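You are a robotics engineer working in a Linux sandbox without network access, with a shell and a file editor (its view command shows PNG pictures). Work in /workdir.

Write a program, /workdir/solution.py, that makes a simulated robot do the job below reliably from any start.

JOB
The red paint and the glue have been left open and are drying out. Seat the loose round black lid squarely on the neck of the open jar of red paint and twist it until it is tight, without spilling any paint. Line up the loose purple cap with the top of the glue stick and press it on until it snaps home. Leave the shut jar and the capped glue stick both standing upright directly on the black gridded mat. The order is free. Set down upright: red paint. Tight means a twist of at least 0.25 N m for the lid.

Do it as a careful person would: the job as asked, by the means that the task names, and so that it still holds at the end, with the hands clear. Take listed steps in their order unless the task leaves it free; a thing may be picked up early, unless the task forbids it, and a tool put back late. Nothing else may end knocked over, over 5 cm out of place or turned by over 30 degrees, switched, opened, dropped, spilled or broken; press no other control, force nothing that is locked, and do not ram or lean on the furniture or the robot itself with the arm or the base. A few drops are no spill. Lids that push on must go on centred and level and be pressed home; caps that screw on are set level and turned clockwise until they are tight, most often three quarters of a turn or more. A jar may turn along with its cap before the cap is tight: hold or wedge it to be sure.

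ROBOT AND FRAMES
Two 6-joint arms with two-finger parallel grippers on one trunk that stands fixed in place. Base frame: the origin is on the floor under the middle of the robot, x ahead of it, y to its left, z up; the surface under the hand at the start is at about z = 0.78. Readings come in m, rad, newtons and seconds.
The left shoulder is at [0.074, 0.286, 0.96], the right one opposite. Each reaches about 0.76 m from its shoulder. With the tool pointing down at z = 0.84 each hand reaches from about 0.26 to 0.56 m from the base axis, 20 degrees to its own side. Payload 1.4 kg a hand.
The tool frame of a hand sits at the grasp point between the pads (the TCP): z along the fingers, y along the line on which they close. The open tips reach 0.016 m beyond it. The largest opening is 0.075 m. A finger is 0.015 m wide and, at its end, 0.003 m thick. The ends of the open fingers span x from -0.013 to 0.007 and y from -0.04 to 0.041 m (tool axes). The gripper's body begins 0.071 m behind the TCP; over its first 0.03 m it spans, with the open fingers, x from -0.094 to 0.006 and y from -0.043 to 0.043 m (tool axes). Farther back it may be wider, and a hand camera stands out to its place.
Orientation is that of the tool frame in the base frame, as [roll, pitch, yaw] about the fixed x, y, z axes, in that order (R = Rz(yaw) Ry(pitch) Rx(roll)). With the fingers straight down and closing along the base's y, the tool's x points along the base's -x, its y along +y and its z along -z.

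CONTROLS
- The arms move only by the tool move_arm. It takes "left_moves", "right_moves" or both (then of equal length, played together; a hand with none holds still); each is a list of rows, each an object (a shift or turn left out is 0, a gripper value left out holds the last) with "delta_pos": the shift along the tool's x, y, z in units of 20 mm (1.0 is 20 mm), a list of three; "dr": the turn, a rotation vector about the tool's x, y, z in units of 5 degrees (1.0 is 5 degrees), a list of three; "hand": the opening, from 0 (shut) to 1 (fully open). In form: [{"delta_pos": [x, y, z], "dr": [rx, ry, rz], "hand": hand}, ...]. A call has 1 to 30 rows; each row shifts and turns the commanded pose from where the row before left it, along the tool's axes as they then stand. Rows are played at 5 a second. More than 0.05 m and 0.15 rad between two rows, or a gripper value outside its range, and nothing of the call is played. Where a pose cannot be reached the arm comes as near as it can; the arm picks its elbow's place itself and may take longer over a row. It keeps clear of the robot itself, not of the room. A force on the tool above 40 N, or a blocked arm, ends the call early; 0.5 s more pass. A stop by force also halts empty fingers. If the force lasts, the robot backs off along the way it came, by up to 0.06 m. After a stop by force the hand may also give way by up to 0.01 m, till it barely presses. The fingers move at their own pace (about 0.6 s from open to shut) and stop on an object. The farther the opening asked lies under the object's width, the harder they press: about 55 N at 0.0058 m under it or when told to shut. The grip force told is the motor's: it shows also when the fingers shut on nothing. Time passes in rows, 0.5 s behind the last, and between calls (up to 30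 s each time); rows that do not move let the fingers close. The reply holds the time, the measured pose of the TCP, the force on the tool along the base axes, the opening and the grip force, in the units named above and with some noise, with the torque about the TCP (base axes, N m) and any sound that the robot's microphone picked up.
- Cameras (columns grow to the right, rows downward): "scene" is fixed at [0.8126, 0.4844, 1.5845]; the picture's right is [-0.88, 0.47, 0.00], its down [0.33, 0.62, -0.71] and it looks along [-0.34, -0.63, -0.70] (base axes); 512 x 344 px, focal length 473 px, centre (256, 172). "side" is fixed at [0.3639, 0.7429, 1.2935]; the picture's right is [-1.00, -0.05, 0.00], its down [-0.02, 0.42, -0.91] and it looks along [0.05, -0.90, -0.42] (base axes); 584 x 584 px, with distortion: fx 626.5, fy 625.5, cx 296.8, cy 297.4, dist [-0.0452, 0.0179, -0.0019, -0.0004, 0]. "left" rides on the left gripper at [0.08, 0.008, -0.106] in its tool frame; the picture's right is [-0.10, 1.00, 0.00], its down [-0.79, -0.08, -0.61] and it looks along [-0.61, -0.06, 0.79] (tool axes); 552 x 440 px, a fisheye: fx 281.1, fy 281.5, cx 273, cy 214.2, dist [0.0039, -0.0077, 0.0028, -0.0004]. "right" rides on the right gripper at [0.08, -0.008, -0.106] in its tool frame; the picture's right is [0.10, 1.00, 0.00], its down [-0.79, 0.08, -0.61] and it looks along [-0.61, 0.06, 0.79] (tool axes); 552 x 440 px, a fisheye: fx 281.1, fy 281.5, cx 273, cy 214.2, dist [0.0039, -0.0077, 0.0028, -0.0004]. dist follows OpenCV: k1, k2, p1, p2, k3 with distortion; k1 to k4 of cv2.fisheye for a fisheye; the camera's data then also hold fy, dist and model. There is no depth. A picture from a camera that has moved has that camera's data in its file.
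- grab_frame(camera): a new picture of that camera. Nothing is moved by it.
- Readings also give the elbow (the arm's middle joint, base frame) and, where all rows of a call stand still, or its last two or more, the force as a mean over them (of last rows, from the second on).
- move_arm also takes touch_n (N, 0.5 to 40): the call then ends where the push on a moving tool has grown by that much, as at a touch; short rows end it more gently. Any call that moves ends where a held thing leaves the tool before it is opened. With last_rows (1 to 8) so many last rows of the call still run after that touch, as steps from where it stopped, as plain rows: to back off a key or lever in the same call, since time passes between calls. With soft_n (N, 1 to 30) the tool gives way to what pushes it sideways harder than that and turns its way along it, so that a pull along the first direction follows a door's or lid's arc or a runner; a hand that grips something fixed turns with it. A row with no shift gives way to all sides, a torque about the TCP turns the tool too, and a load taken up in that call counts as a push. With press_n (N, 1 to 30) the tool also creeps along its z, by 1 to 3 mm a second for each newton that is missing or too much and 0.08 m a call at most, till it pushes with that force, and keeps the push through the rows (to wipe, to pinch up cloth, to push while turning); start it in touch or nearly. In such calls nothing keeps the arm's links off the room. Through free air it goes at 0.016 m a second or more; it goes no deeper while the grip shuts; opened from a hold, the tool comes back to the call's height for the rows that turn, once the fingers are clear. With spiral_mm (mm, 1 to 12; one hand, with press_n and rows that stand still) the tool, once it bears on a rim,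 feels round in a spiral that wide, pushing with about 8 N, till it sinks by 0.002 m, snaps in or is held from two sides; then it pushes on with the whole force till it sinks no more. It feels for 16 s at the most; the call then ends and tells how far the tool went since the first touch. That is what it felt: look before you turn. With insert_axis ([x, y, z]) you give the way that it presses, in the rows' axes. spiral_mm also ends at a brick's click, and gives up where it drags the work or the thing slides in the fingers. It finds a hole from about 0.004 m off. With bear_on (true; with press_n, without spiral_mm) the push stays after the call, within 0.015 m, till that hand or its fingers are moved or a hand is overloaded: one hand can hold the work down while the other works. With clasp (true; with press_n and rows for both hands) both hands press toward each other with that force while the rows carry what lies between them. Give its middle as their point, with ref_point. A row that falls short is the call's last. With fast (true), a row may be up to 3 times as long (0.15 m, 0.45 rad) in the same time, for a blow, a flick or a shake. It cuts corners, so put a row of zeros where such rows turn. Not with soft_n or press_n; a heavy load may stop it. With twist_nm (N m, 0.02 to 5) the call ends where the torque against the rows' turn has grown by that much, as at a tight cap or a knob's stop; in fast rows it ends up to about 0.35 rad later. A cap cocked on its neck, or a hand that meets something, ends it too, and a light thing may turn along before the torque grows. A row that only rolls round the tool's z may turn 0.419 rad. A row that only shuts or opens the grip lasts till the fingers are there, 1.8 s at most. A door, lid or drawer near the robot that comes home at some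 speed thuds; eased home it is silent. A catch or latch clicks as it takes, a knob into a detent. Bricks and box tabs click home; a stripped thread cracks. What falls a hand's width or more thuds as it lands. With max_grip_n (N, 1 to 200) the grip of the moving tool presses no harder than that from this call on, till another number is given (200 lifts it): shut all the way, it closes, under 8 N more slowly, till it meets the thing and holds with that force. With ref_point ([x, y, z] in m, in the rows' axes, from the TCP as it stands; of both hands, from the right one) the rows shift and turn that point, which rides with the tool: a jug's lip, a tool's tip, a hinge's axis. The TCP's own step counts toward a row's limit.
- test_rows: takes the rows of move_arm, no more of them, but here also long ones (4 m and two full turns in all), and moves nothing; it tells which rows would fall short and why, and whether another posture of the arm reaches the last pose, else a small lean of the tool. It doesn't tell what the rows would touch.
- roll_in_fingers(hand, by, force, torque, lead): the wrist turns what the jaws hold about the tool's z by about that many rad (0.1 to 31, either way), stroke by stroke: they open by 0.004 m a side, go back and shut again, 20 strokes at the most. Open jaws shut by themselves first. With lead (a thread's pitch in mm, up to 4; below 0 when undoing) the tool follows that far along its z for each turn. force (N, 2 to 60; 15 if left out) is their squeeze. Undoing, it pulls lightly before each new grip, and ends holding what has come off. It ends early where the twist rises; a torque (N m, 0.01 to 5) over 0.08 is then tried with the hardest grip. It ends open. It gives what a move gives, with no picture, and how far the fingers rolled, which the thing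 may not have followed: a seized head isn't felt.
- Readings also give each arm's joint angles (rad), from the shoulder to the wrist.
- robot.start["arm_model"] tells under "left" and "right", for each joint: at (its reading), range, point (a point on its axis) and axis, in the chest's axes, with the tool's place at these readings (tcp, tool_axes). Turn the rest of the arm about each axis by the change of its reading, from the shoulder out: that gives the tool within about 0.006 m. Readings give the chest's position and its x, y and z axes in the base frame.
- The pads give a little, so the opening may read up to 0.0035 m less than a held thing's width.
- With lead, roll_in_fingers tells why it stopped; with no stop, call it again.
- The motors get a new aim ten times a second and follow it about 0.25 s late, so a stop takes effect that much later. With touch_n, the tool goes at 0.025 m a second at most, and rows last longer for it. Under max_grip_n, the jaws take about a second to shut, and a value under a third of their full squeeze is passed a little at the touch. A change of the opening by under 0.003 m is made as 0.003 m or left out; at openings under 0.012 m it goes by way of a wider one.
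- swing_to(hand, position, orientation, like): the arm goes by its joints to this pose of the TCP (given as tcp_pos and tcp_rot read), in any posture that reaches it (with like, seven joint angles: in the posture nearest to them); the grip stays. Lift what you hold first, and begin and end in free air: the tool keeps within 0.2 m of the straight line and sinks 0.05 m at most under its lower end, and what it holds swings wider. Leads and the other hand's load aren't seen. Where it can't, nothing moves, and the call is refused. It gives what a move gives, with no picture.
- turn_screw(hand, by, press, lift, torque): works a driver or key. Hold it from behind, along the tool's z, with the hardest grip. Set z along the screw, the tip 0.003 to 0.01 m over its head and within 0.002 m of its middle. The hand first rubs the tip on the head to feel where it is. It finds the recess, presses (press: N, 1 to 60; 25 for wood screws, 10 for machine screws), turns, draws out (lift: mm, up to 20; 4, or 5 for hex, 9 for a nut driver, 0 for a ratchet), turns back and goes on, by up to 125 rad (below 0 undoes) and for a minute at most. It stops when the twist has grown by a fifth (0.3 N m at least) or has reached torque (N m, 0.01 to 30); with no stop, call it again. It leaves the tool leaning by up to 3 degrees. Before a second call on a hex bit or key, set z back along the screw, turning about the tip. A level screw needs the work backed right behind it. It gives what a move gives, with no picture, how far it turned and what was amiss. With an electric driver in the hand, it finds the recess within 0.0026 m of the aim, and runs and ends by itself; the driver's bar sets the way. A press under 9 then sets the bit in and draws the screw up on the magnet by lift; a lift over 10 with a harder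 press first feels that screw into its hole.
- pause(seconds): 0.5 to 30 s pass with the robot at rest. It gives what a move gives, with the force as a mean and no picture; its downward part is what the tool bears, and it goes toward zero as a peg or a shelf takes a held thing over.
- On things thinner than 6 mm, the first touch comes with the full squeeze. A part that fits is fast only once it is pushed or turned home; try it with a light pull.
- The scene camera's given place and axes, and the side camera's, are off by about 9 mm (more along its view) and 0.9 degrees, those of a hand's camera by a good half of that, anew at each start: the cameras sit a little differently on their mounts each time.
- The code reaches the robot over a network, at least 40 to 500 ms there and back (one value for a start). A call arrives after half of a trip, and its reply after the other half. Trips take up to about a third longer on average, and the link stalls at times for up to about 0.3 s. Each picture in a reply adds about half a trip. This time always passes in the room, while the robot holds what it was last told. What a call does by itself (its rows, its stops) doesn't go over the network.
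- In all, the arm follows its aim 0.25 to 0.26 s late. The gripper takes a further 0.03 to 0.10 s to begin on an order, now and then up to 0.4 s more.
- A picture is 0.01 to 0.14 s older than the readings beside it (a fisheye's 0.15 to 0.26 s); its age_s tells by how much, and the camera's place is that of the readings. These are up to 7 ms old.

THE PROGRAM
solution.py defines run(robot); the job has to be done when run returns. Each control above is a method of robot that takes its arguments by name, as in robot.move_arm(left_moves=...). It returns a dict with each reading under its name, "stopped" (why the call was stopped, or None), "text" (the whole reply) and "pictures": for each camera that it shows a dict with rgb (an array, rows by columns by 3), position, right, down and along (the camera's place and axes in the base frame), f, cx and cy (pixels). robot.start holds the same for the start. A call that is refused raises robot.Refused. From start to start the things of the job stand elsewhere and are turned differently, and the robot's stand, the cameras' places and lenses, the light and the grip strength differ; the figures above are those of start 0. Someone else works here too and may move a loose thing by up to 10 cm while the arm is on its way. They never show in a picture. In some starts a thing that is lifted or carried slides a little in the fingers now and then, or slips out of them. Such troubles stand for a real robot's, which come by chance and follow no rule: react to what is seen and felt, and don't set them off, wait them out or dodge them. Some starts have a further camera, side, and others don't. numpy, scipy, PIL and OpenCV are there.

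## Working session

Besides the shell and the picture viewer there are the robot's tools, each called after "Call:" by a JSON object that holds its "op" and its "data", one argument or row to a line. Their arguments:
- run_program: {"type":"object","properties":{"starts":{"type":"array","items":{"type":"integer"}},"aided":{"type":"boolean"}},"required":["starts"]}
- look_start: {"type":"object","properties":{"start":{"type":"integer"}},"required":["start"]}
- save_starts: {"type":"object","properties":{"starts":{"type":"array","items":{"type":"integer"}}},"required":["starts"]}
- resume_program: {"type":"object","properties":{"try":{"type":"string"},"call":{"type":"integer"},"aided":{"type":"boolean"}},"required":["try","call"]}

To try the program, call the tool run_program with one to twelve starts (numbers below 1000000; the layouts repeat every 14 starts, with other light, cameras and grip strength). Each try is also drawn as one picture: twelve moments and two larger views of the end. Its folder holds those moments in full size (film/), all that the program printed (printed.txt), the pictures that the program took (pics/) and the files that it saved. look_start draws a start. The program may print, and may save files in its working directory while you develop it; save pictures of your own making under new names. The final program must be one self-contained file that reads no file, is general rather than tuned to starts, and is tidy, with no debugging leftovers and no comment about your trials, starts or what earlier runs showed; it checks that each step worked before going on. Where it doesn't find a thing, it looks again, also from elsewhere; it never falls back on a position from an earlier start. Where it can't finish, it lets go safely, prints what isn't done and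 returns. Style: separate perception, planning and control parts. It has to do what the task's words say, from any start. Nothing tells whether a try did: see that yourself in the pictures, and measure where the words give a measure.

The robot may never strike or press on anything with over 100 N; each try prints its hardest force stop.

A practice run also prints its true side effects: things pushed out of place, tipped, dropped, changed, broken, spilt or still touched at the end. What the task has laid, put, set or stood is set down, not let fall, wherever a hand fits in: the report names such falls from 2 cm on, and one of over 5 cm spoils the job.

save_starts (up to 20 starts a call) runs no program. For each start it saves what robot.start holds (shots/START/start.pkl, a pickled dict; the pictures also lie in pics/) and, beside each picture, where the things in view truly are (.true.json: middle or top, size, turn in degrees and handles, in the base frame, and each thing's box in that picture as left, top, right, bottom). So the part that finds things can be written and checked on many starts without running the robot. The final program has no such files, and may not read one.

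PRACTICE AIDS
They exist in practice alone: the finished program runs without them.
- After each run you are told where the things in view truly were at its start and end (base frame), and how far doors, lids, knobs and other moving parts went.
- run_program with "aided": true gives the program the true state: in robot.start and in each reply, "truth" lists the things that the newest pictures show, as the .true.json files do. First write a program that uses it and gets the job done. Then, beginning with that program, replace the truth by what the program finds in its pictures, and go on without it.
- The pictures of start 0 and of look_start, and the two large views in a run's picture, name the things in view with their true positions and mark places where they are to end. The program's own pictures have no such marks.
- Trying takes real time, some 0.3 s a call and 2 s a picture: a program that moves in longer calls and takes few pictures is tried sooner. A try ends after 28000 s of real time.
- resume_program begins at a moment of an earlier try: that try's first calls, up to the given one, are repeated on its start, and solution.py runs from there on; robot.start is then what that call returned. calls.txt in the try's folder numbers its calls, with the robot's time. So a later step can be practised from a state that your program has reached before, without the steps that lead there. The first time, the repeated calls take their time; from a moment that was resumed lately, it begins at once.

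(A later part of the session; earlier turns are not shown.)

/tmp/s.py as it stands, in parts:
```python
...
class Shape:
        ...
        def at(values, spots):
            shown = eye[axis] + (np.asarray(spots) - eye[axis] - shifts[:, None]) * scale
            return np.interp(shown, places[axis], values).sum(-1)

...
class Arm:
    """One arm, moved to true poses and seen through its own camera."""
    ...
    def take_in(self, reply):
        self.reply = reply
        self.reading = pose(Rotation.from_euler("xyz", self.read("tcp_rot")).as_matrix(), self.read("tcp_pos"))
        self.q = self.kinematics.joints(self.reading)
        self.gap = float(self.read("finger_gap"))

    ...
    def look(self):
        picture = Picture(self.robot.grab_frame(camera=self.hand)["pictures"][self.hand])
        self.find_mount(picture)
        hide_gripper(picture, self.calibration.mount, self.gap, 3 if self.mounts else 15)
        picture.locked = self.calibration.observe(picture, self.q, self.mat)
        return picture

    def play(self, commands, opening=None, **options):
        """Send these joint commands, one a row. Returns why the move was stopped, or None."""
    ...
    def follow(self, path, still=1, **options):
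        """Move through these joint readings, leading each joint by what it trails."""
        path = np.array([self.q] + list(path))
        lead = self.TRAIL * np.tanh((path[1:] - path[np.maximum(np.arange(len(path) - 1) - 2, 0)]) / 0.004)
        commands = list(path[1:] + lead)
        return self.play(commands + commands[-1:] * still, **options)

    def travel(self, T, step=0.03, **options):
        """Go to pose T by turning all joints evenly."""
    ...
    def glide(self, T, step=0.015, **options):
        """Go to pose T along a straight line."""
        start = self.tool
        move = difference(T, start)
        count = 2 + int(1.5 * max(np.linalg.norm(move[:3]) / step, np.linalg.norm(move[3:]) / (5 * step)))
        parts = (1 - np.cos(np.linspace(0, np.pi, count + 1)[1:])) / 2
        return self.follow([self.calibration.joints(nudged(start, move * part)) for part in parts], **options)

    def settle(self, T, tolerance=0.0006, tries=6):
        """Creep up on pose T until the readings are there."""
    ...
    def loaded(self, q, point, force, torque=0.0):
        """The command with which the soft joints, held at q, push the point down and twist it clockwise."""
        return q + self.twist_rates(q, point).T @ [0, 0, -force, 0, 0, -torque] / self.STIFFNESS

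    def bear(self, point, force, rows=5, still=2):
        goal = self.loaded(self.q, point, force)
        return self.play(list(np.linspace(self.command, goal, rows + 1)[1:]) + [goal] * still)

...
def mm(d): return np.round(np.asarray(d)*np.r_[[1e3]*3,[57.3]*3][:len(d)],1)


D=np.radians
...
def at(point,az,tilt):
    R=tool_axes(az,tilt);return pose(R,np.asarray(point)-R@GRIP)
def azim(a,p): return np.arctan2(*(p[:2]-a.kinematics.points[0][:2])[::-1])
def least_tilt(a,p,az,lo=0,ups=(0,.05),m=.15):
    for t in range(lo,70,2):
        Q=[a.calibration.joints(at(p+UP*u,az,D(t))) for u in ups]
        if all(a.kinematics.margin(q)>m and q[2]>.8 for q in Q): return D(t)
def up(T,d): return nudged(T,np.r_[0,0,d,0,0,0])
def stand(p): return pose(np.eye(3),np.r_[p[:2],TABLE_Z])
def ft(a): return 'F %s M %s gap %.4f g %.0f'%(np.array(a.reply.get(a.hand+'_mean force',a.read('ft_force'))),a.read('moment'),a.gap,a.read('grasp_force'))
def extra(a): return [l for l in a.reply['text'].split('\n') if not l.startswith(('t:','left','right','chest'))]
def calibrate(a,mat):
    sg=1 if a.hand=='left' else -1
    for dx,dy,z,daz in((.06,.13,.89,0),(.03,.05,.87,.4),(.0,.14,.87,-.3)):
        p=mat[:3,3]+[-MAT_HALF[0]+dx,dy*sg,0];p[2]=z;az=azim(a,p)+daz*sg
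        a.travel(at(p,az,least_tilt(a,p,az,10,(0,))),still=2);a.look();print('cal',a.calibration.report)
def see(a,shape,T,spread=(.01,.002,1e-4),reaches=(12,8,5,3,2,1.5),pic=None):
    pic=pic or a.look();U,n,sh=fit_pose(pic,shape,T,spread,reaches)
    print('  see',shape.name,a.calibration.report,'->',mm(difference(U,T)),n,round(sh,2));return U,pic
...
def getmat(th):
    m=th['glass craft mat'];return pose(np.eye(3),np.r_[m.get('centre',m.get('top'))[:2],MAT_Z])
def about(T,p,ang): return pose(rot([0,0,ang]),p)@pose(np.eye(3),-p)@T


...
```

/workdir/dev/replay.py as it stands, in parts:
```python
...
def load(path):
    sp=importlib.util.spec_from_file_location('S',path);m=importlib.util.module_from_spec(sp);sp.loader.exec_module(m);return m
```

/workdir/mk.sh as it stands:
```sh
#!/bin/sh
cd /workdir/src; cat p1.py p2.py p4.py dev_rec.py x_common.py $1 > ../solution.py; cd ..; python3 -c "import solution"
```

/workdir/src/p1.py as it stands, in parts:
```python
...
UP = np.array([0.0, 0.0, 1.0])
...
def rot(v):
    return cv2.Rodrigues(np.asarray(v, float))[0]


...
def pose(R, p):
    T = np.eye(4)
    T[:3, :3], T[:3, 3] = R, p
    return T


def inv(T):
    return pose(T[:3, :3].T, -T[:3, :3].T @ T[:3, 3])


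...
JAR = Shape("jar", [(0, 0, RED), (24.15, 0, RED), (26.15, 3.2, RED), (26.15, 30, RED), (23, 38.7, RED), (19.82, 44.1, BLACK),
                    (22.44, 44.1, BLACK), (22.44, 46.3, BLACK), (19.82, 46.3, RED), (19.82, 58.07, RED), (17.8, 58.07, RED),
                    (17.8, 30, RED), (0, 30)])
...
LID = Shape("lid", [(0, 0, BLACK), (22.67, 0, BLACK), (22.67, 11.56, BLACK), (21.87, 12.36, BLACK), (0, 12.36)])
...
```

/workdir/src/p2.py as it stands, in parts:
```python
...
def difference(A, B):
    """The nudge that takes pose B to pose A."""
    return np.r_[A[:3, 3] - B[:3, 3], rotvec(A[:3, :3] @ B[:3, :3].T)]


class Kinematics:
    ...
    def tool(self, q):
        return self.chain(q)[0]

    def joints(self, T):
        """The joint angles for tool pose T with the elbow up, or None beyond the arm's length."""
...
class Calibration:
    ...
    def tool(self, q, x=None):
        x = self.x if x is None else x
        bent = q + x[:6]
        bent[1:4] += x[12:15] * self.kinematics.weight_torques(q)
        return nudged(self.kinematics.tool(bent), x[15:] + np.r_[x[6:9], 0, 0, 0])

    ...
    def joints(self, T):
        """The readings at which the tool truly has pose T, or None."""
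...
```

```bash
cd /workdir; cat src/dev_rec.py src/x_common.py; cat x8.py src/x8.py 2>/dev/null; cat x5.py src/x5.py 2>/dev/null
```

```text
import pickle,io,sys
RESUME=None
class Rec:
    def __init__(s,robot):
        s.robot=robot;s.start=robot.start;s.Refused=robot.Refused;s.log=[];s.old=[]
        if RESUME:
            s.start,s.old=pickle.load(open('/workdir/runs/%s/log.pkl'%RESUME[0],'rb'));s.old=s.old[:RESUME[1]]
            s.out=sys.stdout;sys.stdout=io.StringIO()
    def __getattr__(s,n):
        def f(**k):
            if len(s.log)<len(s.old):
                e=s.old[len(s.log)];s.log.append(e)
                if len(s.log)==len(s.old) or e[0]!=n: sys.stdout=s.out
                assert e[0]==n,('diverged',len(s.log),n,e[0])
                return e[2]
            r=getattr(s.robot,n)(**k);s.log.append((n,k,r));return r
        return f
def run(robot):
    np.set_printoptions(precision=2,suppress=True,linewidth=200)
    R=Rec(robot)
    try: main(R)
    finally: pickle.dump((R.start,R.log),open('log.pkl','wb'))
def mm(d): return np.round(np.asarray(d)*np.r_[[1e3]*3,[57.3]*3][:len(d)],1)


D=np.radians
GRIP=np.array([0.002,0,0.007])
def at(point,az,tilt):
    R=tool_axes(az,tilt);return pose(R,np.asarray(point)-R@GRIP)
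def azim(a,p): return np.arctan2(*(p[:2]-a.kinematics.points[0][:2])[::-1])
def least_tilt(a,p,az,lo=0,ups=(0,.05),m=.15):
    for t in range(lo,70,2):
        Q=[a.calibration.joints(at(p+UP*u,az,D(t))) for u in ups]
        if all(a.kinematics.margin(q)>m and q[2]>.8 for q in Q): return D(t)
def up(T,d): return nudged(T,np.r_[0,0,d,0,0,0])
def stand(p): return pose(np.eye(3),np.r_[p[:2],TABLE_Z])
def ft(a): return 'F %s M %s gap %.4f g %.0f'%(np.array(a.reply.get(a.hand+'_mean force',a.read('ft_force'))),a.read('moment'),a.gap,a.read('grasp_force'))
def extra(a): return [l for l in a.reply['text'].split('\n') if not l.startswith(('t:','left','right','chest'))]
def calibrate(a,mat):
    sg=1 if a.hand=='left' else -1
    for dx,dy,z,daz in((.06,.13,.89,0),(.03,.05,.87,.4),(.0,.14,.87,-.3)):
        p=mat[:3,3]+[-MAT_HALF[0]+dx,dy*sg,0];p[2]=z;az=azim(a,p)+daz*sg
        a.travel(at(p,az,least_tilt(a,p,az,10,(0,))),still=2);a.look();print('cal',a.calibration.report)
def see(a,shape,T,spread=(.01,.002,1e-4),reaches=(12,8,5,3,2,1.5),pic=None):
    pic=pic or a.look();U,n,sh=fit_pose(pic,shape,T,spread,reaches)
    print('  see',shape.name,a.calibration.report,'->',mm(difference(U,T)),n,round(sh,2));return U,pic
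def truth(a,names):
    t={t['name']:t for t in a.robot.log[-1][2].get('truth',[])}
    for n in names:
        if n in t: print('    true',n,t[n].get('centre'),'yaw',t[n].get('yaw'),'tilt',t[n].get('tilt'))
def getmat(th):
    m=th['glass craft mat'];return pose(np.eye(3),np.r_[m.get('centre',m.get('top'))[:2],MAT_Z])
def about(T,p,ang): return pose(rot([0,0,ang]),p)@pose(np.eye(3),-p)@T


def main(robot):
    th={t['name']:t for t in robot.start['truth']};mat=getmat(th)
    a=Arm(robot,'right',mat);b=Arm(robot,'left',mat)
    b.travel(at([.33,.36,1.0],0,0))
    calibrate(a,mat)
    cap=stand(th['glue stick cap']['centre']);st=stand(th['glue stick']['centre'])
    top=st[:3,3]+UP*.09;tilt=least_tilt(a,top,azim(a,top),10,(0,.03));print('tilt',np.degrees(tilt))
    az=azim(a,cap[:3,3])-.3
    a.travel(at(cap[:3,3]+UP*.11,az,tilt),still=2);pic=a.look();cap,_=see(a,CAP,cap,pic=pic);st,_=see(a,STICK,st,pic=pic)
    a.glide(at(cap[:3,3]+UP*.045,az,tilt),opening=.55);cap,_=see(a,CAP,cap)
    T=at(cap[:3,3]+UP*.017,az,tilt);a.glide(up(T,.002),step=.008);print(mm(difference(T,a.tool)),mm(a.settle(T,.001)));cap,_=see(a,CAP,cap);print(ft(a))
    a.play([a.command]*6,0.0);print(ft(a),extra(a))
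    held=inv(a.tool)@cap
    a.glide(up(a.tool,.095),still=2);cap,_=see(a,CAP,a.tool@held,(.003,.003,.03),(5,3,2,1.5));held=inv(a.tool)@cap;truth(a,['glue stick cap'])
    az2=azim(a,top)
    def over(h): return pose(rot([0,0,az2-az]),st[:3,3]+UP*h)@inv(held)
    a.travel(over(.095),still=2)
    for h in(.085,.082):
        pic=a.look();st,_=see(a,STICK,st,pic=pic);cap,_=see(a,CAP,a.tool@held,(.002,.002,.02),(3,2,1.5),pic);held=inv(a.tool)@cap;truth(a,['glue stick cap','glue stick'])
        T=over(h);a.glide(T,step=.005);print(mm(difference(T,a.tool)),mm(a.settle(T,.0004)),ft(a))
    def rep(tag,look=True):
        L=a.tool@held
        print(tag,len(robot.log),'rel',mm(L[:3,3]-st[:3,3]),ft(a),*extra(a),end=' ')
        if look:
            t={t['name']:t for t in robot.grab_frame(camera='right')['truth']}
            for n in('glue stick cap','glue stick'):
                if n in t: print('|',t[n]['centre'],t[n]['tilt'],end='')
        print()
    rep('hover')
    for h in(.076,.070,.065): a.glide(over(h),step=.002);rep('down')
    for F in(5,10,15,20,26,32,0):
        a.bear((a.tool@held)[:3,3],F,3);rep('bear%d'%F)


def main(robot):
    th={t['name']:t for t in robot.start['truth']};mat=getmat(th)
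    a=Arm(robot,'left',mat);b=Arm(robot,'right',mat)
    b.travel(at([.33,-.36,1.0],0,0))
    calibrate(a,mat)
    lid=stand(th['lid']['centre']);jar=stand(th['brick red paint jar']['centre'])
    top=jar[:3,3]+UP*.06;tilt=max(least_tilt(a,top,azim(a,top)+d,6,(0,.03)) for d in(-.7,0,.7));print('tilt',np.degrees(tilt))
    az=azim(a,lid[:3,3])
    a.travel(at(lid[:3,3]+UP*.04,az,tilt),still=2);lid,_=see(a,LID,lid)
    T=at(lid[:3,3]+UP*.011,az,tilt);a.glide(up(T,.003),step=.008);print(mm(difference(T,a.tool)),mm(a.settle(T,.001)));lid,_=see(a,LID,lid);print(ft(a))
    a.play([a.command]*6,0.0)
    held=inv(a.tool)@lid
    a.glide(up(a.tool,.075),still=2);lid,_=see(a,LID,a.tool@held,(.003,.003,.02),(5,3,2,1.5));held=inv(a.tool)@lid
    az2=azim(a,top)+.7
    def over(h): return pose(rot([0,0,az2-az]),jar[:3,3]+UP*h)@inv(held)
    a.travel(over(.075),still=2)
    for h in(.066,.062):
        pic=a.look();jar,_=see(a,JAR,jar,pic=pic);lid,_=see(a,LID,a.tool@held,(.002,.002,.02),(3,2,1.5),pic)
        T=over(h);a.glide(T,step=.005);print(mm(difference(T,a.tool)),mm(a.settle(T)),ft(a))
    def rep(tag,look=True):
        L=a.tool@held
        print(tag,len(robot.log),'rel',mm(L[:3,3]-jar[:3,3]),'yaw %.0f'%np.degrees(np.arctan2(L[1,0],L[0,0])),ft(a),'W',a.wrench(L[:3,3]),*extra(a),end=' ')
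        if look:
            t={t['name']:t for t in robot.grab_frame(camera='scene')['truth']}
            for n in('lid','brick red paint jar'):
                if n in t: print('|',t[n]['centre'],t[n]['yaw'],t[n]['tilt'],end='')
        print()
    rep('hover');a.glide(over(.049),step=.002);rep('down')
    for k in range(5):
        c=(a.tool@held)[:3,3];a.bear(c,30);rep('bear')
        for i in range(4):
            c=(a.tool@held)[:3,3];T=a.tool
            C=[a.loaded(a.calibration.joints(about(T,c,-D(d))),c,30,.15) for d in(5,10,15,20)]
            a.play(C);rep('tw',i%2==1 or k>2)
            if a.reply['stopped']: return
        c=(a.tool@held)[:3,3];a.bear(c,0);rep('free',False);jar,_=see(a,JAR,jar);c=jar[:3,3]
        a.play([a.command]*2,.85)
        T=a.tool;a.follow([a.calibration.joints(about(T,c,d)) for d in np.linspace(0,D(76),14)[1:]]);rep('back',False)
        T=at(c+UP*.0605,az2,tilt);a.settle(T,.001);a.play([a.command]*2,0.0);held=inv(a.tool)@pose(np.eye(3),c+UP*.05)
```

```bash
cd /workdir; ./mk.sh x8.py; ls shots/1 shots/1/pics; cat dev/mont.py dev/replay.py; cat dev/g2.py | head -80
```

```text
shots/1:
pics
start.pkl

shots/1/pics:
000_left.json
000_left.png
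000_left.true.json
000_right.json
000_right.png
000_right.true.json
000_scene.json
000_scene.png
000_scene.true.json
000_side.json
000_side.png
000_side.true.json
import sys,glob,cv2,numpy as np
run=sys.argv[1];f=sorted(x for x in glob.glob(f'/workdir/runs/{run}*/pics/*.png') if '/000_' not in x)
idx=eval(sys.argv[2]);ims=[]
for i in idx:
    if -len(f)<=i<len(f):
        im=cv2.resize(cv2.imread(f[i]),(440,351));cv2.putText(im,f[i].split('/')[-1][:-4]+' #%d'%i,(5,15),0,.5,(0,255,0),1);ims.append(im)
n=3;ims+=[ims[0]*0]*(-len(ims)%n)
cv2.imwrite('/workdir/pics/z.png',np.vstack([np.hstack(ims[i:i+n]) for i in range(0,len(ims),n)]));print(len(f))
import pickle,sys,importlib.util,numpy as np
class Done(BaseException): pass
class Fake:
    class Refused(Exception): pass
    def __init__(s,run,stop=None):
        s.start,s.all=pickle.load(open(run+'/log.pkl','rb'));s.log=[];s.stop=stop
    def __getattr__(s,n):
        def f(**k):
            if len(s.log)>=min(len(s.all),s.stop or 1e9): raise Done()
            e=s.all[len(s.log)]
            if e[0]!=n: print('DIVERGED at',len(s.log),n,e[0]);raise Done()
            s.log.append(e);return e[2]
        return f
def load(path):
    sp=importlib.util.spec_from_file_location('S',path);m=importlib.util.module_from_spec(sp);sp.loader.exec_module(m);return m
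from g1 import *
def cl2(A,B,c):
    nA=np.linalg.norm(A[:,:3]-c,axis=1);nB=np.linalg.norm(B[:,:3]-c,axis=1)
    return clear(np.vstack([A[nA<.07],[9,9,9,1]]),np.vstack([B[nB<.07],[-9,9,9,1]])),min(clear(A[nA>=.06],B),clear(A,B[nB>=.06]))
for xy in((.40,0),(.33,0.05),(.46,0)):
  for hh,ht in(('right','left'),('left','right')):
    A=options(hh,np.r_[xy,.78+.020],.052,.004);B=options(ht,np.r_[xy,.78+.059],.045,.008);c=np.r_[xy,.825]
    far=lambda X:X[np.linalg.norm(X[:,:3]-c,axis=1)>.06][::-1][::2]
    R=sorted([(clear(far(a[3]),far(b[3])) ,i,j) for i,a in enumerate(A) for j,b in enumerate(B) if abs(a[1])>=30 and abs(b[1])>=20 and a[0]%30==0])[::-1][:150]
    R=[(cl2(A[i][3],B[j][3],c),i,j) for _,i,j in R];R=sorted(R,key=lambda r:-min(r[0][0]*5,r[0][1]));seen={}
    for d,i,j in R: seen.setdefault((A[i][1],B[j][1]),'[%.0f %.0f H%d/%d T%d/%d]'%(d[0]*1e3,d[1]*1e3,*A[i][:2],*B[j][:2]))
    print(xy,'hold',hh,*list(seen.values())[:8])
```

View /workdir/start0/pics/000_scene.png

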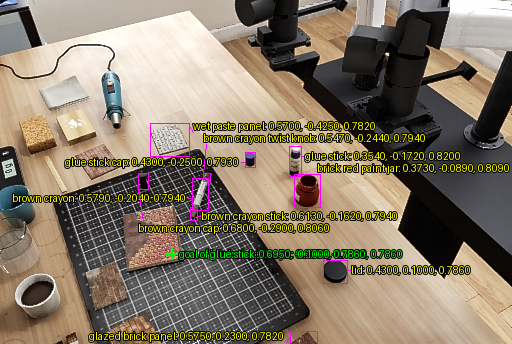

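Call:
{"op": "run_program", "data": {
  "starts": [1],
  "aided": true
}}

```text
start 1: the program ran to its end; ended at 61 s after 45 calls; force stops 0; side effects: glue stick/cap is still touched; picture: runs/015_start1/film.png
truly, at the start (base frame, m): brick red paint jar middle [0.403, -0.006, 0.809], turned 116.0 degrees; glass craft mat top [0.645, -0.05, 0.786], turned -90.0 degrees; glue stick middle [0.426, -0.149, 0.82], turned -133.0 degrees; glue stick cap middle [0.38, -0.2, 0.793], turned -90.0 degrees; lid middle [0.38, 0.15, 0.786], turned -90.0 degrees; brown crayon twist knob middle [0.497, -0.194, 0.794], turned to 1260.0 degrees (shut 0.0, open 1260.0); brown crayon middle [0.529, -0.154, 0.794], turned -129.0 degrees; brown crayon stick middle [0.563, -0.112, 0.794], slid to 0.028 (shut 0.0, open 0.028); wet paste panel middle [0.52, -0.375, 0.782], turned -96.0 degrees; brown crayon cap middle [0.63, -0.24, 0.806], turned -90.0 degrees; glazed brick panel middle [0.525, 0.28, 0.782], turned -85.0 degrees; glass craft mat middle [0.645, -0.05, 0.783], turned -90.0 degrees; ruined brick wall panel middle [0.663, -0.095, 0.79], turned -104.0 degrees
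truly, at the end (base frame, m): brick red paint jar middle [0.403, -0.006, 0.809], turned 116.0 degrees; glass craft mat top [0.645, -0.05, 0.786], turned -90.0 degrees; glue stick middle [0.425, -0.151, 0.82], turned -133.0 degrees; glue stick cap middle [0.425, -0.15, 0.856], turned -68.0 degrees; brown crayon twist knob middle [0.497, -0.194, 0.794], turned to 1260.0 degrees (shut 0.0, open 1260.0); brown crayon middle [0.529, -0.154, 0.794], turned -129.0 degrees; brown crayon stick middle [0.563, -0.112, 0.794], slid to 0.028 (shut 0.0, open 0.028); brown crayon cap middle [0.63, -0.24, 0.806], turned -90.0 degrees; glass craft mat middle [0.645, -0.05, 0.783], turned -90.0 degrees; ruined brick wall panel middle [0.663, -0.095, 0.79], turned -104.0 degrees; wet paste panel middle [0.52, -0.375, 0.782], turned -96.0 degrees; blank grey board middle [0.515, 0.43, 0.781], turned -93.0 degrees; lid middle [0.38, 0.15, 0.786], turned -90.0 degrees; glazed brick panel middle [0.525, 0.28, 0.782], turned -85.0 degrees; paste spreader middle [0.525, 0.55, 0.784], turned -12.0 degrees; blank grey board middle [0.605, 0.435, 0.781], turned -86.0 degrees
truly, parts that move: brown crayon twist knob turns from 0 (shut) to 1260 (open) degrees: 1260 at the start, 1260 to 1260 on the way, 1260 at the end; brown crayon stick slides from 0 (shut) to 28 (open) mm: 28 at the start, 28 to 28 on the way, 28 at the end; black crayon twist knob turns from 0 (shut) to 1260 (open) degrees: 630 at the start, 630 to 630 on the way, 630 at the end
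 , -0.1])) -> [-0.3 -0.1  0.  -0.  -0.  -0. ] 106 0.83
  see cap (np.float64(2.1), 497, 0.89, True, array([ 1.2, -0.3,  0.2, -0.1,  0. , -0.1])) -> [-0.3 -0.1  0.4  0.   0.1 -0. ] 18 0.95
    true glue stick cap [0.427, -0.149, 0.89] yaw -68.0 tilt 0
    true glue stick [0.426, -0.149, 0.82] yaw -133.0 tilt 0
[ 0.4  0.3 -1.   0.1  0.1  0.4] [ 0.2  0.3 -0.5  0.1  0.2  0.4] F [ 0.14 -0.1   1.93] M [-0.03  0.05 -0.02] gap 0.0219 g 59
  see glue stick (np.float64(2.0), 479, 0.89, True, array([ 0.8,  0.2,  0.2, -0.1, -0. , -0.1])) -> [ 0.1 -0.1 -0.2  0.  -0.  -0. ] 103 0.82
  see cap (np.float64(2.0), 479, 0.89, True, array([ 0.8,  0.2,  0.2, -0.1, -0. , -0.1])) -> [ 0.1  0.1 -0.3 -0.  -0.  -0. ] 19 0.95
    true glue stick cap [0.426, -0.149, 0.879] yaw -68.0 tilt 0
    true glue stick [0.426, -0.149, 0.82] yaw -133.0 tilt 0
[-1.  -0.5 -2.6 -0.   0.5  0.4] [ 0.  -0.  -0.1 -0.1  0.2  0.2] F [-0.46  0.34  2.1 ] M [-0.02  0.01 -0.07] gap 0.0219 g 58
hover 24 rel [ 0.   0.1 82.1] F [-0.46  0.34  2.1 ] M [-0.02  0.01 -0.07] gap 0.0219 g 58 | [0.426, -0.148, 0.876] 0| [0.426, -0.149, 0.82] 0
down 26 rel [-0.1  0.4 77.6] F [-1.3  0.6  1.8] M [0.   0.04 0.01] gap 0.0219 g 58 | [0.426, -0.148, 0.871] 0| [0.426, -0.149, 0.82] 0
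down 28 rel [ 0.2  0.5 72.1] F [0.  0.  2.1] M [0.   0.07 0.01] gap 0.0219 g 58 | [0.426, -0.148, 0.865] 0| [0.426, -0.149, 0.82] 0
down 30 rel [ 0.6  0.4 71.7] F [1.1 0.5 4.4] M [-0.02  0.14 -0.03] gap 0.0219 g 58 | [0.426, -0.148, 0.865] 0| [0.426, -0.149, 0.82] 0
bear5 32 rel [ 0.  -0.6 71.2] F [-1.37 -0.67  4.03] M [-0.01  0.03  0.  ] gap 0.0219 g 58 | [0.426, -0.149, 0.865] 0| [0.426, -0.15, 0.82] 1
bear10 34 rel [-2.4 -2.  62. ] F [-0.25  0.67  5.68] M [-0.02  0.02 -0.02] gap 0.0219 g 58 heard: snap | [0.424, -0.15, 0.856] 1| [0.424, -0.15, 0.82] 1
bear15 36 rel [-3.1 -2.2 60.3] F [-1.25 -0.35 13.64] M [ 0.07  0.   -0.02] gap 0.0219 g 58 | [0.424, -0.15, 0.856] 1| [0.424, -0.15, 0.82] 1
bear20 38 rel [-2.8 -2.5 59.4] F [-2.75 -0.25 18.02] M [ 0.04  0.1  -0.05] gap 0.0219 g 58 | [0.424, -0.15, 0.855] 1| [0.424, -0.151, 0.82] 1
bear26 40 rel [-2.7 -2.3 58.6] F [-2.93 -0.25 23.82] M [ 0.11  0.17 -0.02] gap 0.0219 g 58 | [0.425, -0.15, 0.855] 1| [0.424, -0.151, 0.82] 1
bear32 42 rel [-5.4 -3.7 52.7] F [-1.74  0.24 28.34] M [0.15 0.16 0.05] gap 0.0219 g 58 | [0.425, -0.15, 0.855] 1| [0.424, -0.151, 0.82] 1
bear0 44 rel [-0.8 -2.3 62.2] F [-3.6  -1.06  2.89] M [ 0.01  0.02 -0.01] gap 0.0219 g 58 | [0.425, -0.15, 0.856] 1| [0.425, -0.151, 0.82] 1
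```

```bash
cd /workdir; cat dev/g1.py; python3 - <<'E'
import pickle,numpy as np
s=pickle.load(open('shots/1/start.pkl','rb'))
m=s['arm_model']['left']
for k in m: print(k,np.round(m[k],3).tolist() if not isinstance(m[k],str) else m[k])
print(s.keys())
E
grep -E "^(tw|bear|free|back|down)" runs/011_start1/printed.txt | cut -c1-250 | head -60
```

```text
import sys,pickle;sys.path.insert(0,'/workdir/dev')
from replay import *
S=load('/workdir/solution.py');from scipy.spatial import cKDTree
np.set_printoptions(precision=2,suppress=True,linewidth=200)
st=pickle.load(open('/workdir/shots/1/start.pkl','rb'));K={h:S.Kinematics(st,h) for h in('left','right')}
def hand(g):
    P=[]
    zs=[.014,0,-.016,-.024,-.042,-.055,-.071];xl=[-.003,-.012,-.02,-.025,-.045,-.094,-.094];t=[.003,.005,.0085,.011,.018,.025,.025]
    for z in np.r_[np.arange(.014,-.071,-.005),-.055]:
        a=np.interp(-z,-np.array(zs),xl);tt=np.interp(-z,-np.array(zs),t)
        for x in np.linspace(a,.0065,int((.0065-a)/.006)+2):
            for y in np.linspace(0,tt,int(tt/.008)+2):
                for s in(-1,1): P.append((x,s*(g/2+y),z,0))
    for x in np.linspace(-.094,.006,13):
        for y in np.linspace(-.043,.043,11):
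            for z in(-.071,-.085): P.append((x,y,z,0))
    for z in np.arange(-.1,-.2,-.015): P.append((-.044,0,z,.03))
    P.append((-.075,0,-.095,.018))
    for x in np.arange(-.016,.08,.008): P.append((x,0,-.12,.005))
    P.append((.086,0,-.116,.018))
    return np.array(P)
def body(k,q,H):
    T,ax,p=k.chain(q);w=p[5]+ax[5]*((p[4]-p[5])@ax[5]);out=ax[4]*np.sign(ax[4]@(w-p[3]))
    X=[np.r_[w+out*.07,.04],np.r_[p[3],.048]]+[np.r_[p[3]+(p[2]-p[3])*f,.04] for f in np.linspace(.1,1,8)]
    return np.vstack([np.c_[S.apply(T,H[:,:3]),H[:,3]],X])
def clear(A,B):
    a0,b0=A[A[:,3]==0],B[B[:,3]==0];a1,b1=A[A[:,3]>0],B[B[:,3]>0]
    d=cKDTree(a0[:,:3]).query(b0[:,:3])[0].min()
    for u,v in((a1,B),(b1,A)): d=min(d,(np.linalg.norm(u[:,None,:3]-v[None,:,:3],axis=2)-u[:,None,3]-v[None,:,3]).min())
    return d
def options(h,p,gap,low):
    H=hand(gap);o=[]
    for az in range(-180,180,15):
        for t in(-55,-45,-38,-30,-20,0,20,35,45,55,65):
            T=S.at(p,np.radians(az),np.radians(t));q=K[h].joints(T)
            if K[h].margin(q)<.1 or q[2]<.6: continue
            B=body(K[h],q,H)
            if (B[:,2]-B[:,3]).min()<.78+low: continue
            o.append((az,t,q,B))
    return o
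if __name__=='__main__':
    k=K['left'];print(k.limits.T,k.square_chain[2],k.square_wrist,k.square_chain[0][:3,3])
    for xy in((.40,0),(.33,0),(.45,0),(.38,.1)):
      for hh,ht in(('right','left'),('left','right')):
        A=options(hh,np.r_[xy,.78+.022],.052,.005);B=options(ht,np.r_[xy,.78+.059],.045,.008)
        R=sorted([(clear(a[3][::2],b[3][::2]) ,i,j) for i,a in enumerate(A) for j,b in enumerate(B) if abs(a[1])>=30 and abs(b[1])>=20])[::-1][:60]
        R=sorted([(clear(A[i][3],B[j][3]),i,j) for _,i,j in R])[::-1]
        print(xy,'hold',hh,len(A),len(B),' '.join('[%.0f H%d/%d T%d/%d]'%(d*1e3,*A[i][:2],*B[j][:2]) for d,i,j in R[:7]))
at [0.721, 0.202, 0.0, 1.456, 1.481, 1.573, 0.716]
range [[-2.583, 3.019], [-1.536, 2.059], [0.0, 0.0], [0.035, 3.054], [-1.536, 1.536], [0.035, 3.107], [-2.059, 2.059]]
point [[0.06, 0.3, -0.041], [0.075, 0.287, 0.0], [0.075, 0.287, 0.0], [0.115, 0.252, 0.259], [0.302, 0.087, 0.297], [0.332, 0.061, 0.223], [0.302, 0.087, 0.188]]
axis [[0.0, 0.0, -1.0], [0.66, 0.751, 0.0], [0.0, 0.0, 0.0], [0.66, 0.751, 0.0], [0.66, 0.751, 0.0], [0.751, -0.66, 0.002], [-0.003, 0.0, 1.0]]
down 32 rel [-0.5  0.6 52.4] yaw 24 F [ 2.5 -1.   3.7] M [ 0.08  0.03 -0.01] gap 0.0443 g 59 W [ 2.65 -2.24 -1.22  0.53  0.66 -0.06] | [0.402, -0.006, 0.838] -66.0 1| [0.403, -0.006, 0.809] 116.0 1
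bear 34 rel [-2.5  3.7 47.1] yaw 24 F [-0.75  0.24 27.45] M [-0.12  0.2   0.07] gap 0.0443 g 58 W [ -3.54   2.52 -29.31  -0.62  -0.86   0.03] | [0.403, -0.006, 0.838] -66.0 1| [0.403, -0.006, 0.809] 116.0 0
tw 36 rel [-3.1  3.3 44.6] yaw 4 F [-1.3  0.4 30. ] M [0.07 0.05 0.13] gap 0.0443 g 58 W [ -6.41   4.04 -30.57  -1.01  -1.63  -0.07] 
tw 37 rel [-3.5  2.8 43.7] yaw -16 F [ 0.7  0.2 28.9] M [-0.03  0.07  0.16] gap 0.0443 g 58 W [ -2.37   1.34 -30.22  -0.33  -0.61  -0.15] | [0.403, -0.006, 0.837] -106.0 0| [0.403, -0.006, 0.809] 116.0 0
tw 39 rel [-3.4  2.6 42.8] yaw -36 F [ 0.6 -1.1 29.6] M [-0.04  0.05  0.09] gap 0.0443 g 58 W [  7.14  -6.92 -27.71   1.8    1.88  -0.09] 
tw 40 rel [-3.1  2.5 42.1] yaw -56 F [-0.9  1.3 29.5] M [-0.11 -0.12  0.07] gap 0.0443 g 58 W [ -9.71   6.78 -32.1   -1.76  -2.52  -0.24] | [0.403, -0.006, 0.837] -146.0 0| [0.403, -0.006, 0.809] 115.0 0
free 42 rel [ 1.6  0.4 51.3] yaw -56 F [-0.26  0.71  2.66] M [ 0.   -0.06  0.04] gap 0.0443 g 58 W [ 0.64 -0.95 -2.55  0.26  0.23  0.01] 
back 45 rel [-3.8 -0.7 45.3] yaw 20 F [ 3.1 -3.5  0.1] M [-0.08  0.   -0.01] gap 0.0635 g 0 W [-5.88  5.18  0.28 -1.25 -1.55  0.15] 
bear 52 rel [-3.5  2.6 42.5] yaw -0 F [-1.4   0.33 27.6 ] M [-0.18 -0.14 -0.01] gap 0.0443 g 58 W [ 11.17  -7.83 -24.67   2.2    2.99  -0.15] | [0.403, -0.006, 0.837] -146.0 0| [0.403, -0.006, 0.809] 115.0 0
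tw 54 rel [-4.9  2.7 39.4] yaw -20 F [-2.   1.7 28.2] M [ 0.   -0.07  0.15] gap 0.0443 g 58 W [  2.17  -2.3  -28.27   0.66   0.6   -0.14] 
tw 55 rel [-5.4  2.4 39.4] yaw -40 F [ 0.5 -1.8 30.1] M [0.03 0.05 0.07] gap 0.0443 g 58 W [  9.06  -7.99 -27.45   2.11   2.39  -0.18] | [0.403, -0.006, 0.837] 175.0 0| [0.403, -0.006, 0.809] 115.0 0
tw 57 rel [-5.7  2.5 38.8] yaw -60 F [-2.2  2.6 29.8] M [ 0.   -0.01  0.11] gap 0.0443 g 58 W [  4.44  -4.57 -28.54   1.2    1.19  -0.09] 
tw 58 rel [-5.6  2.5 38.8] yaw -80 F [ 0.9 -0.9 31.4] M [0.03 0.06 0.08] gap 0.0443 g 58 W [  3.06  -3.3  -29.09   0.86   0.82  -0.11] | [0.403, -0.006, 0.836] 135.0 0| [0.403, -0.006, 0.809] 114.0 0
free 60 rel [-0.9  0.5 47.8] yaw -80 F [-1.81  2.4   2.51] M [-0.02  0.01 -0.04] gap 0.0443 g 58 W [ 0.55 -0.97 -2.56  0.26  0.2  -0.  ] 
back 63 rel [-2.6  0.1 45.7] yaw -4 F [ 3.  -2.9  0.2] M [-0.08  0.01 -0.03] gap 0.0635 g 0 W [-5.04  4.8  -0.12 -1.16 -1.38  0.13] 
bear 71 rel [-3.   2.6 44.4] yaw -0 F [ 0.29 -0.8  28.23] M [ 0.02 -0.04  0.05] gap 0.0443 g 58 W [ 11.32  -8.1  -25.19   2.23   3.01  -0.15] | [0.403, -0.005, 0.836] 135.0 0| [0.403, -0.006, 0.809] 114.0 0
tw 73 rel [-4.7  2.6 40.9] yaw -20 F [-2.3 -1.1 29.3] M [-0.06 -0.05  0.14] gap 0.0443 g 58 W [  4.93  -3.75 -27.49   1.05   1.31  -0.18] 
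tw 74 rel [-5.4  1.8 40.7] yaw -40 F [ 1.7 -1.6 30.5] M [0.03 0.07 0.13] gap 0.0443 g 58 W [  1.48  -1.54 -29.49   0.42   0.38  -0.16] | [0.403, -0.005, 0.836] 96.0 0| [0.403, -0.005, 0.809] 113.0 0
tw 76 rel [-5.2  2.1 40. ] yaw -60 F [-1.9  2.3 29.1] M [-0.1  -0.1   0.06] gap 0.0443 g 58 W [ -3.29   1.61 -30.5   -0.43  -0.84  -0.19] 
tw 77 rel [-4.8  2.2 39.9] yaw -79 F [ 1.5 -1.4 31.3] M [-0.03  0.01  0.07] gap 0.0443 g 58 W [  5.28  -5.29 -28.42   1.37   1.42  -0.08] | [0.403, -0.005, 0.835] 56.0 0| [0.403, -0.005, 0.809] 113.0 0
free 79 rel [-0.   0.3 49.2] yaw -79 F [-2.19  2.76  1.33] M [-0.03  0.02  0.  ] gap 0.0443 g 58 W [-5.97  4.41 -4.64 -1.16 -1.56 -0.1 ] 
back 82 rel [-1.9 -0.2 44.1] yaw -3 F [ 2.4 -3.9 -0.6] M [-0.06 -0.02  0.  ] gap 0.0643 g 0 W [-12.83  10.27  -1.53  -2.59  -3.42   0.26] 
bear 90 rel [-2.9  2.1 44.2] yaw -0 F [-1.71  0.1  27.44] M [-0.26 -0.25  0.06] gap 0.0443 g 58 W [  2.95  -1.61 -27.46   0.52   0.81  -0.03] | [0.403, -0.004, 0.835] 56.0 0| [0.403, -0.004, 0.809] 113.0 0
tw 92 rel [-4.8  2.1 41.2] yaw -19 F [ 0.2  0.3 29.1] M [-0.08 -0.14  0.26] gap 0.0443 g 58 W [  5.12  -4.21 -27.58   1.16   1.35  -0.32] | [0.403, -0.004, 0.835] 38.0 0| [0.403, -0.004, 0.809] 110.0 0
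tw 94 rel [-5.4  4.  40.6] yaw -38 F [-1.8  1.5 29.2] M [-0.2  -0.11  0.29] gap 0.0443 g 57 W [  9.42  -8.26 -27.2    2.13   2.48  -0.33] | [0.404, -0.002, 0.835] 19.0 0| [0.404, -0.002, 0.809] 92.0 0
tw 96 rel [-4.8  4.7 40.2] yaw -57 F [-1.1  0.4 29.9] M [-0.18 -0.1   0.28] gap 0.0443 g 58 W [ -0.62  -0.8  -29.84   0.19  -0.13  -0.3 ] | [0.405, -0.002, 0.835] 0.0 0| [0.405, -0.002, 0.809] 73.0 0
tw 98 rel [-4.9  5.7 40.2] yaw -76 F [-0.5 -0.2 29.5] M [-0.13 -0.08  0.18] gap 0.0443 g 58 W [  4.94  -5.16 -28.57   1.33   1.33  -0.25] | [0.405, -0.001, 0.835] -19.0 0| [0.405, -0.001, 0.809] 55.0 0
free 100 rel [-0.1  4.2 49.5] yaw -76 F [ 3.11 -2.46  3.77] M [ 0.03  0.01 -0.01] gap 0.0443 g 58 W [-0.91  0.08 -3.1  -0.03 -0.18 -0.01] 
back 103 rel [-3.8 -2.4 41.8] yaw 0 F [ 4.3 -3.8 -0.8] M [-0.09  0.01 -0.04] gap 0.0643 g 0 W [-13.52  10.44  -1.46  -2.67  -3.57   0.35] 
bear 107 rel [-3.5  2.7 44. ] yaw -0 F [-0.92  0.62 27.29] M [-0.29 -0.15 -0.05] gap 0.0443 g 58 W [  8.47  -5.5  -25.96   1.55   2.25  -0.1 ] | [0.403, 0.001, 0.835] -19.0 0| [0.403, 0.001, 0.809] 54.0 0
tw 109 rel [-4.2  3.2 42.5] yaw -19 F [ 2.3  0.3 30.1] M [-0.15  0.01  0.28] gap 0.0443 g 58 W [  4.48  -4.3  -28.17   1.13   1.19  -0.35] | [0.405, 0.003, 0.835] -37.0 0| [0.405, 0.003, 0.809] 36.0 0
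tw 111 rel [-5.9  5.1 40.3] yaw -38 F [-1.2  1.4 28.4] M [-0.18 -0.12  0.18] gap 0.0443 g 58 W [  6.7   -5.76 -27.52   1.51   1.78  -0.33] | [0.404, 0.004, 0.835] -56.0 0| [0.404, 0.004, 0.809] 17.0 0
tw 113 rel [-5.2  5.8 40.2] yaw -56 F [ 0.2  0.8 28.8] M [-0.14 -0.14  0.23] gap 0.0443 g 59 W [ -4.18   1.9  -30.86  -0.52  -1.06  -0.34] | [0.405, 0.005, 0.835] -75.0 0| [0.405, 0.005, 0.809] -1.0 0
tw 115 rel [-5.   6.7 40.2] yaw -75 F [-1.3  2.  29.8] M [-0.21 -0.09  0.19] gap 0.0443 g 58 W [  1.15  -1.89 -29.59   0.47   0.33  -0.27] | [0.406, 0.006, 0.835] -94.0 0| [0.406, 0.006, 0.809] -20.0 0
free 117 rel [ 0.6  5.5 49.5] yaw -75 F [ 3.68 -3.21  4.03] M [0.06 0.09 0.  ] gap 0.0443 g 58 W [-0.82 -0.47 -3.01  0.11 -0.14 -0.01] 
back 120 rel [-3.4 -2.5 38. ] yaw 1 F [ 4.8 -4.2 -1.2] M [ 0.06 -0.02 -0.03] gap 0.0632 g 0 W [-2.1   1.84  1.94 -0.38 -0.58  0.09] Traceback (most recent call last):
  File "<stdin>", line 4, in <module>
    return _wrapfunc(a, 'round', decimals=decimals, out=out)
    return _wrapit(obj, method, *args, **kwds)
    result = getattr(arr, method)(*args, **kwds)
numpy._core._exceptions._UFuncOutputCastingError: Cannot cast ufunc 'multiply' output from dtype('float64') to dtype('bool') with casting rule 'same_kind'
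```

```bash
cd /workdir; python3 dev/mont.py 015 "range(0,9)"
```

```text
20
```

View /workdir/pics/z.png

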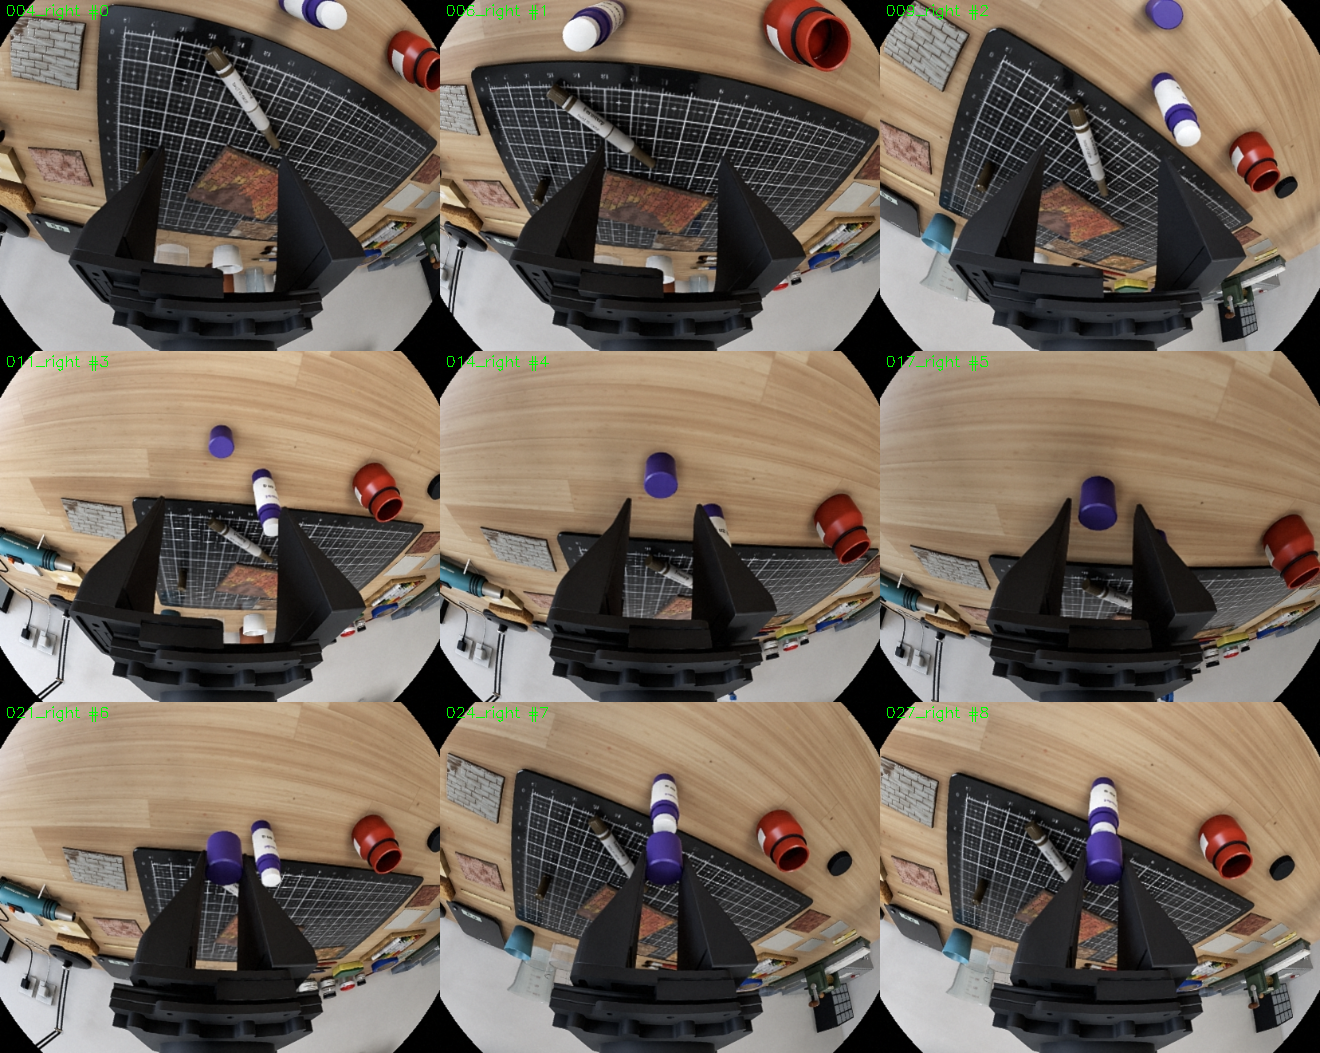

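```bash
cd /workdir; cat > src/x9.py <<'E'


def main(robot):
    th={t['name']:t for t in robot.start['truth']};mat=getmat(th)
    a=Arm(robot,'left',mat);b=Arm(robot,'right',mat)
    a.travel(at([.33,.36,1.0],0,0))
    calibrate(b,mat)
    b.travel(at([.4,-.25,1.0],0,0));b.travel(at([.33,-.36,1.0],0,0))
    calibrate(a,mat)
    lid=stand(th['lid']['centre']);jar=stand(th['brick red paint jar']['centre'])
    top=jar[:3,3]+UP*.06;tilt=max(least_tilt(a,top,azim(a,top)+d,6,(0,.03)) for d in(-.7,0,.7));print('tilt',np.degrees(tilt))
    az=azim(a,lid[:3,3])
    a.travel(at(lid[:3,3]+UP*.04,az,tilt),still=2);lid,_=see(a,LID,lid)
    T=at(lid[:3,3]+UP*.011,az,tilt);a.glide(up(T,.003),step=.008);print(mm(difference(T,a.tool)),mm(a.settle(T,.001)));lid,_=see(a,LID,lid);print(ft(a))
    a.play([a.command]*6,0.0)
    held=inv(a.tool)@lid
    a.glide(up(a.tool,.075),still=2);lid,_=see(a,LID,a.tool@held,(.003,.003,.02),(5,3,2,1.5));held=inv(a.tool)@lid
    az2=azim(a,top)+.7
    def over(h): return pose(rot([0,0,az2-az]),jar[:3,3]+UP*h)@inv(held)
    a.travel(over(.075),still=2)
    for h in(.066,.062):
        pic=a.look();jar,_=see(a,JAR,jar,pic=pic);lid,_=see(a,LID,a.tool@held,(.002,.002,.02),(3,2,1.5),pic)
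        T=over(h);a.glide(T,step=.005);print(mm(difference(T,a.tool)),mm(a.settle(T)),ft(a))
    def tr():
        t={t['name']:t for t in robot.grab_frame(camera='scene')['truth']}
        return ' '.join('| %s %s %s'%(t[n]['centre'],t[n]['yaw'],t[n]['tilt']) for n in('lid','brick red paint jar') if n in t)
    a.glide(over(.049),step=.002)
    for k in range(3):
        c=(a.tool@held)[:3,3];a.bear(c,30)
        c=(a.tool@held)[:3,3];T=a.tool
        a.play([a.loaded(a.calibration.joints(about(T,c,-D(d))),c,30,.15) for d in range(5,81,5)]);print(ft(a))
        c=(a.tool@held)[:3,3];a.bear(c,0);jar,_=see(a,JAR,jar);c=jar[:3,3]
        a.play([a.command]*2,.85)
        if k==2: break
        T=a.tool;a.follow([a.calibration.joints(about(T,c,d)) for d in np.linspace(0,D(76),14)[1:]])
        T=at(c+UP*.0605,az2,tilt);a.settle(T,.001);a.play([a.command]*2,0.0);held=inv(a.tool)@pose(np.eye(3),c+UP*.05)
    a.glide(up(a.tool,.08),opening=1.0);print(len(robot.log),tr())
    def back(T,d): return T@pose(np.eye(3),[0,0,-d])
    H=lambda: at(jar[:3,3]+UP*.024,D(60),D(-38))
    print(a.calibration.joints(H()),a.calibration.joints(up(back(H(),.05),.06)))
    a.travel(up(back(H(),.05),.06),still=2);print(extra(a));jar,_=see(a,JAR,jar,(.02,.02,.02),(20,12,8,5,3,2,1.5))
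    a.glide(up(back(H(),.035),.01),still=2);jar,_=see(a,JAR,jar,(.02,.02,.02));print(ft(a),extra(a))
    a.glide(up(H(),.003),step=.008);jar,_=see(a,JAR,jar,(.02,.02,.02));print(ft(a),extra(a))
    print(mm(a.settle(H(),.001)),ft(a));a.play([a.command]*2,0.0);print(len(robot.log),ft(a),extra(a),tr())
    jb=jar.copy()
    G=lambda: at(jb[:3,3]+UP*.0575,D(70),D(62))
    print(b.calibration.joints(G()),b.calibration.joints(up(back(G(),.06),.06)))
    b.travel(up(back(G(),.08),.08),still=2);print(extra(b));jb,_=see(b,JAR,jb,(.02,.02,.02),(20,12,8,5,3,2,1.5))
    b.glide(up(back(G(),.035),.01),still=2,opening=.8);jb,_=see(b,JAR,jb,(.02,.02,.02));print(ft(b),extra(b))
    b.glide(up(G(),.002),step=.008);jb,_=see(b,JAR,jb,(.02,.02,.02));print(ft(b),extra(b))
    print(mm(b.settle(G(),.001)),ft(b));b.play([b.command]*2,0.0);print(len(robot.log),ft(b),extra(b),tr())
    T=b.kinematics.tool(b.command);c=(b.kinematics.tool(b.q)@inv(b.tool)@jb)[:3,3]
    for d in range(4,49,4):
        b.play([b.kinematics.joints(about(T,c,-D(d)))]*4);a.take_in(b.reply)
        print(d,'B',ft(b),'A',ft(a),extra(b),tr())
E
./mk.sh x9.py
```

```text
(no output)
```

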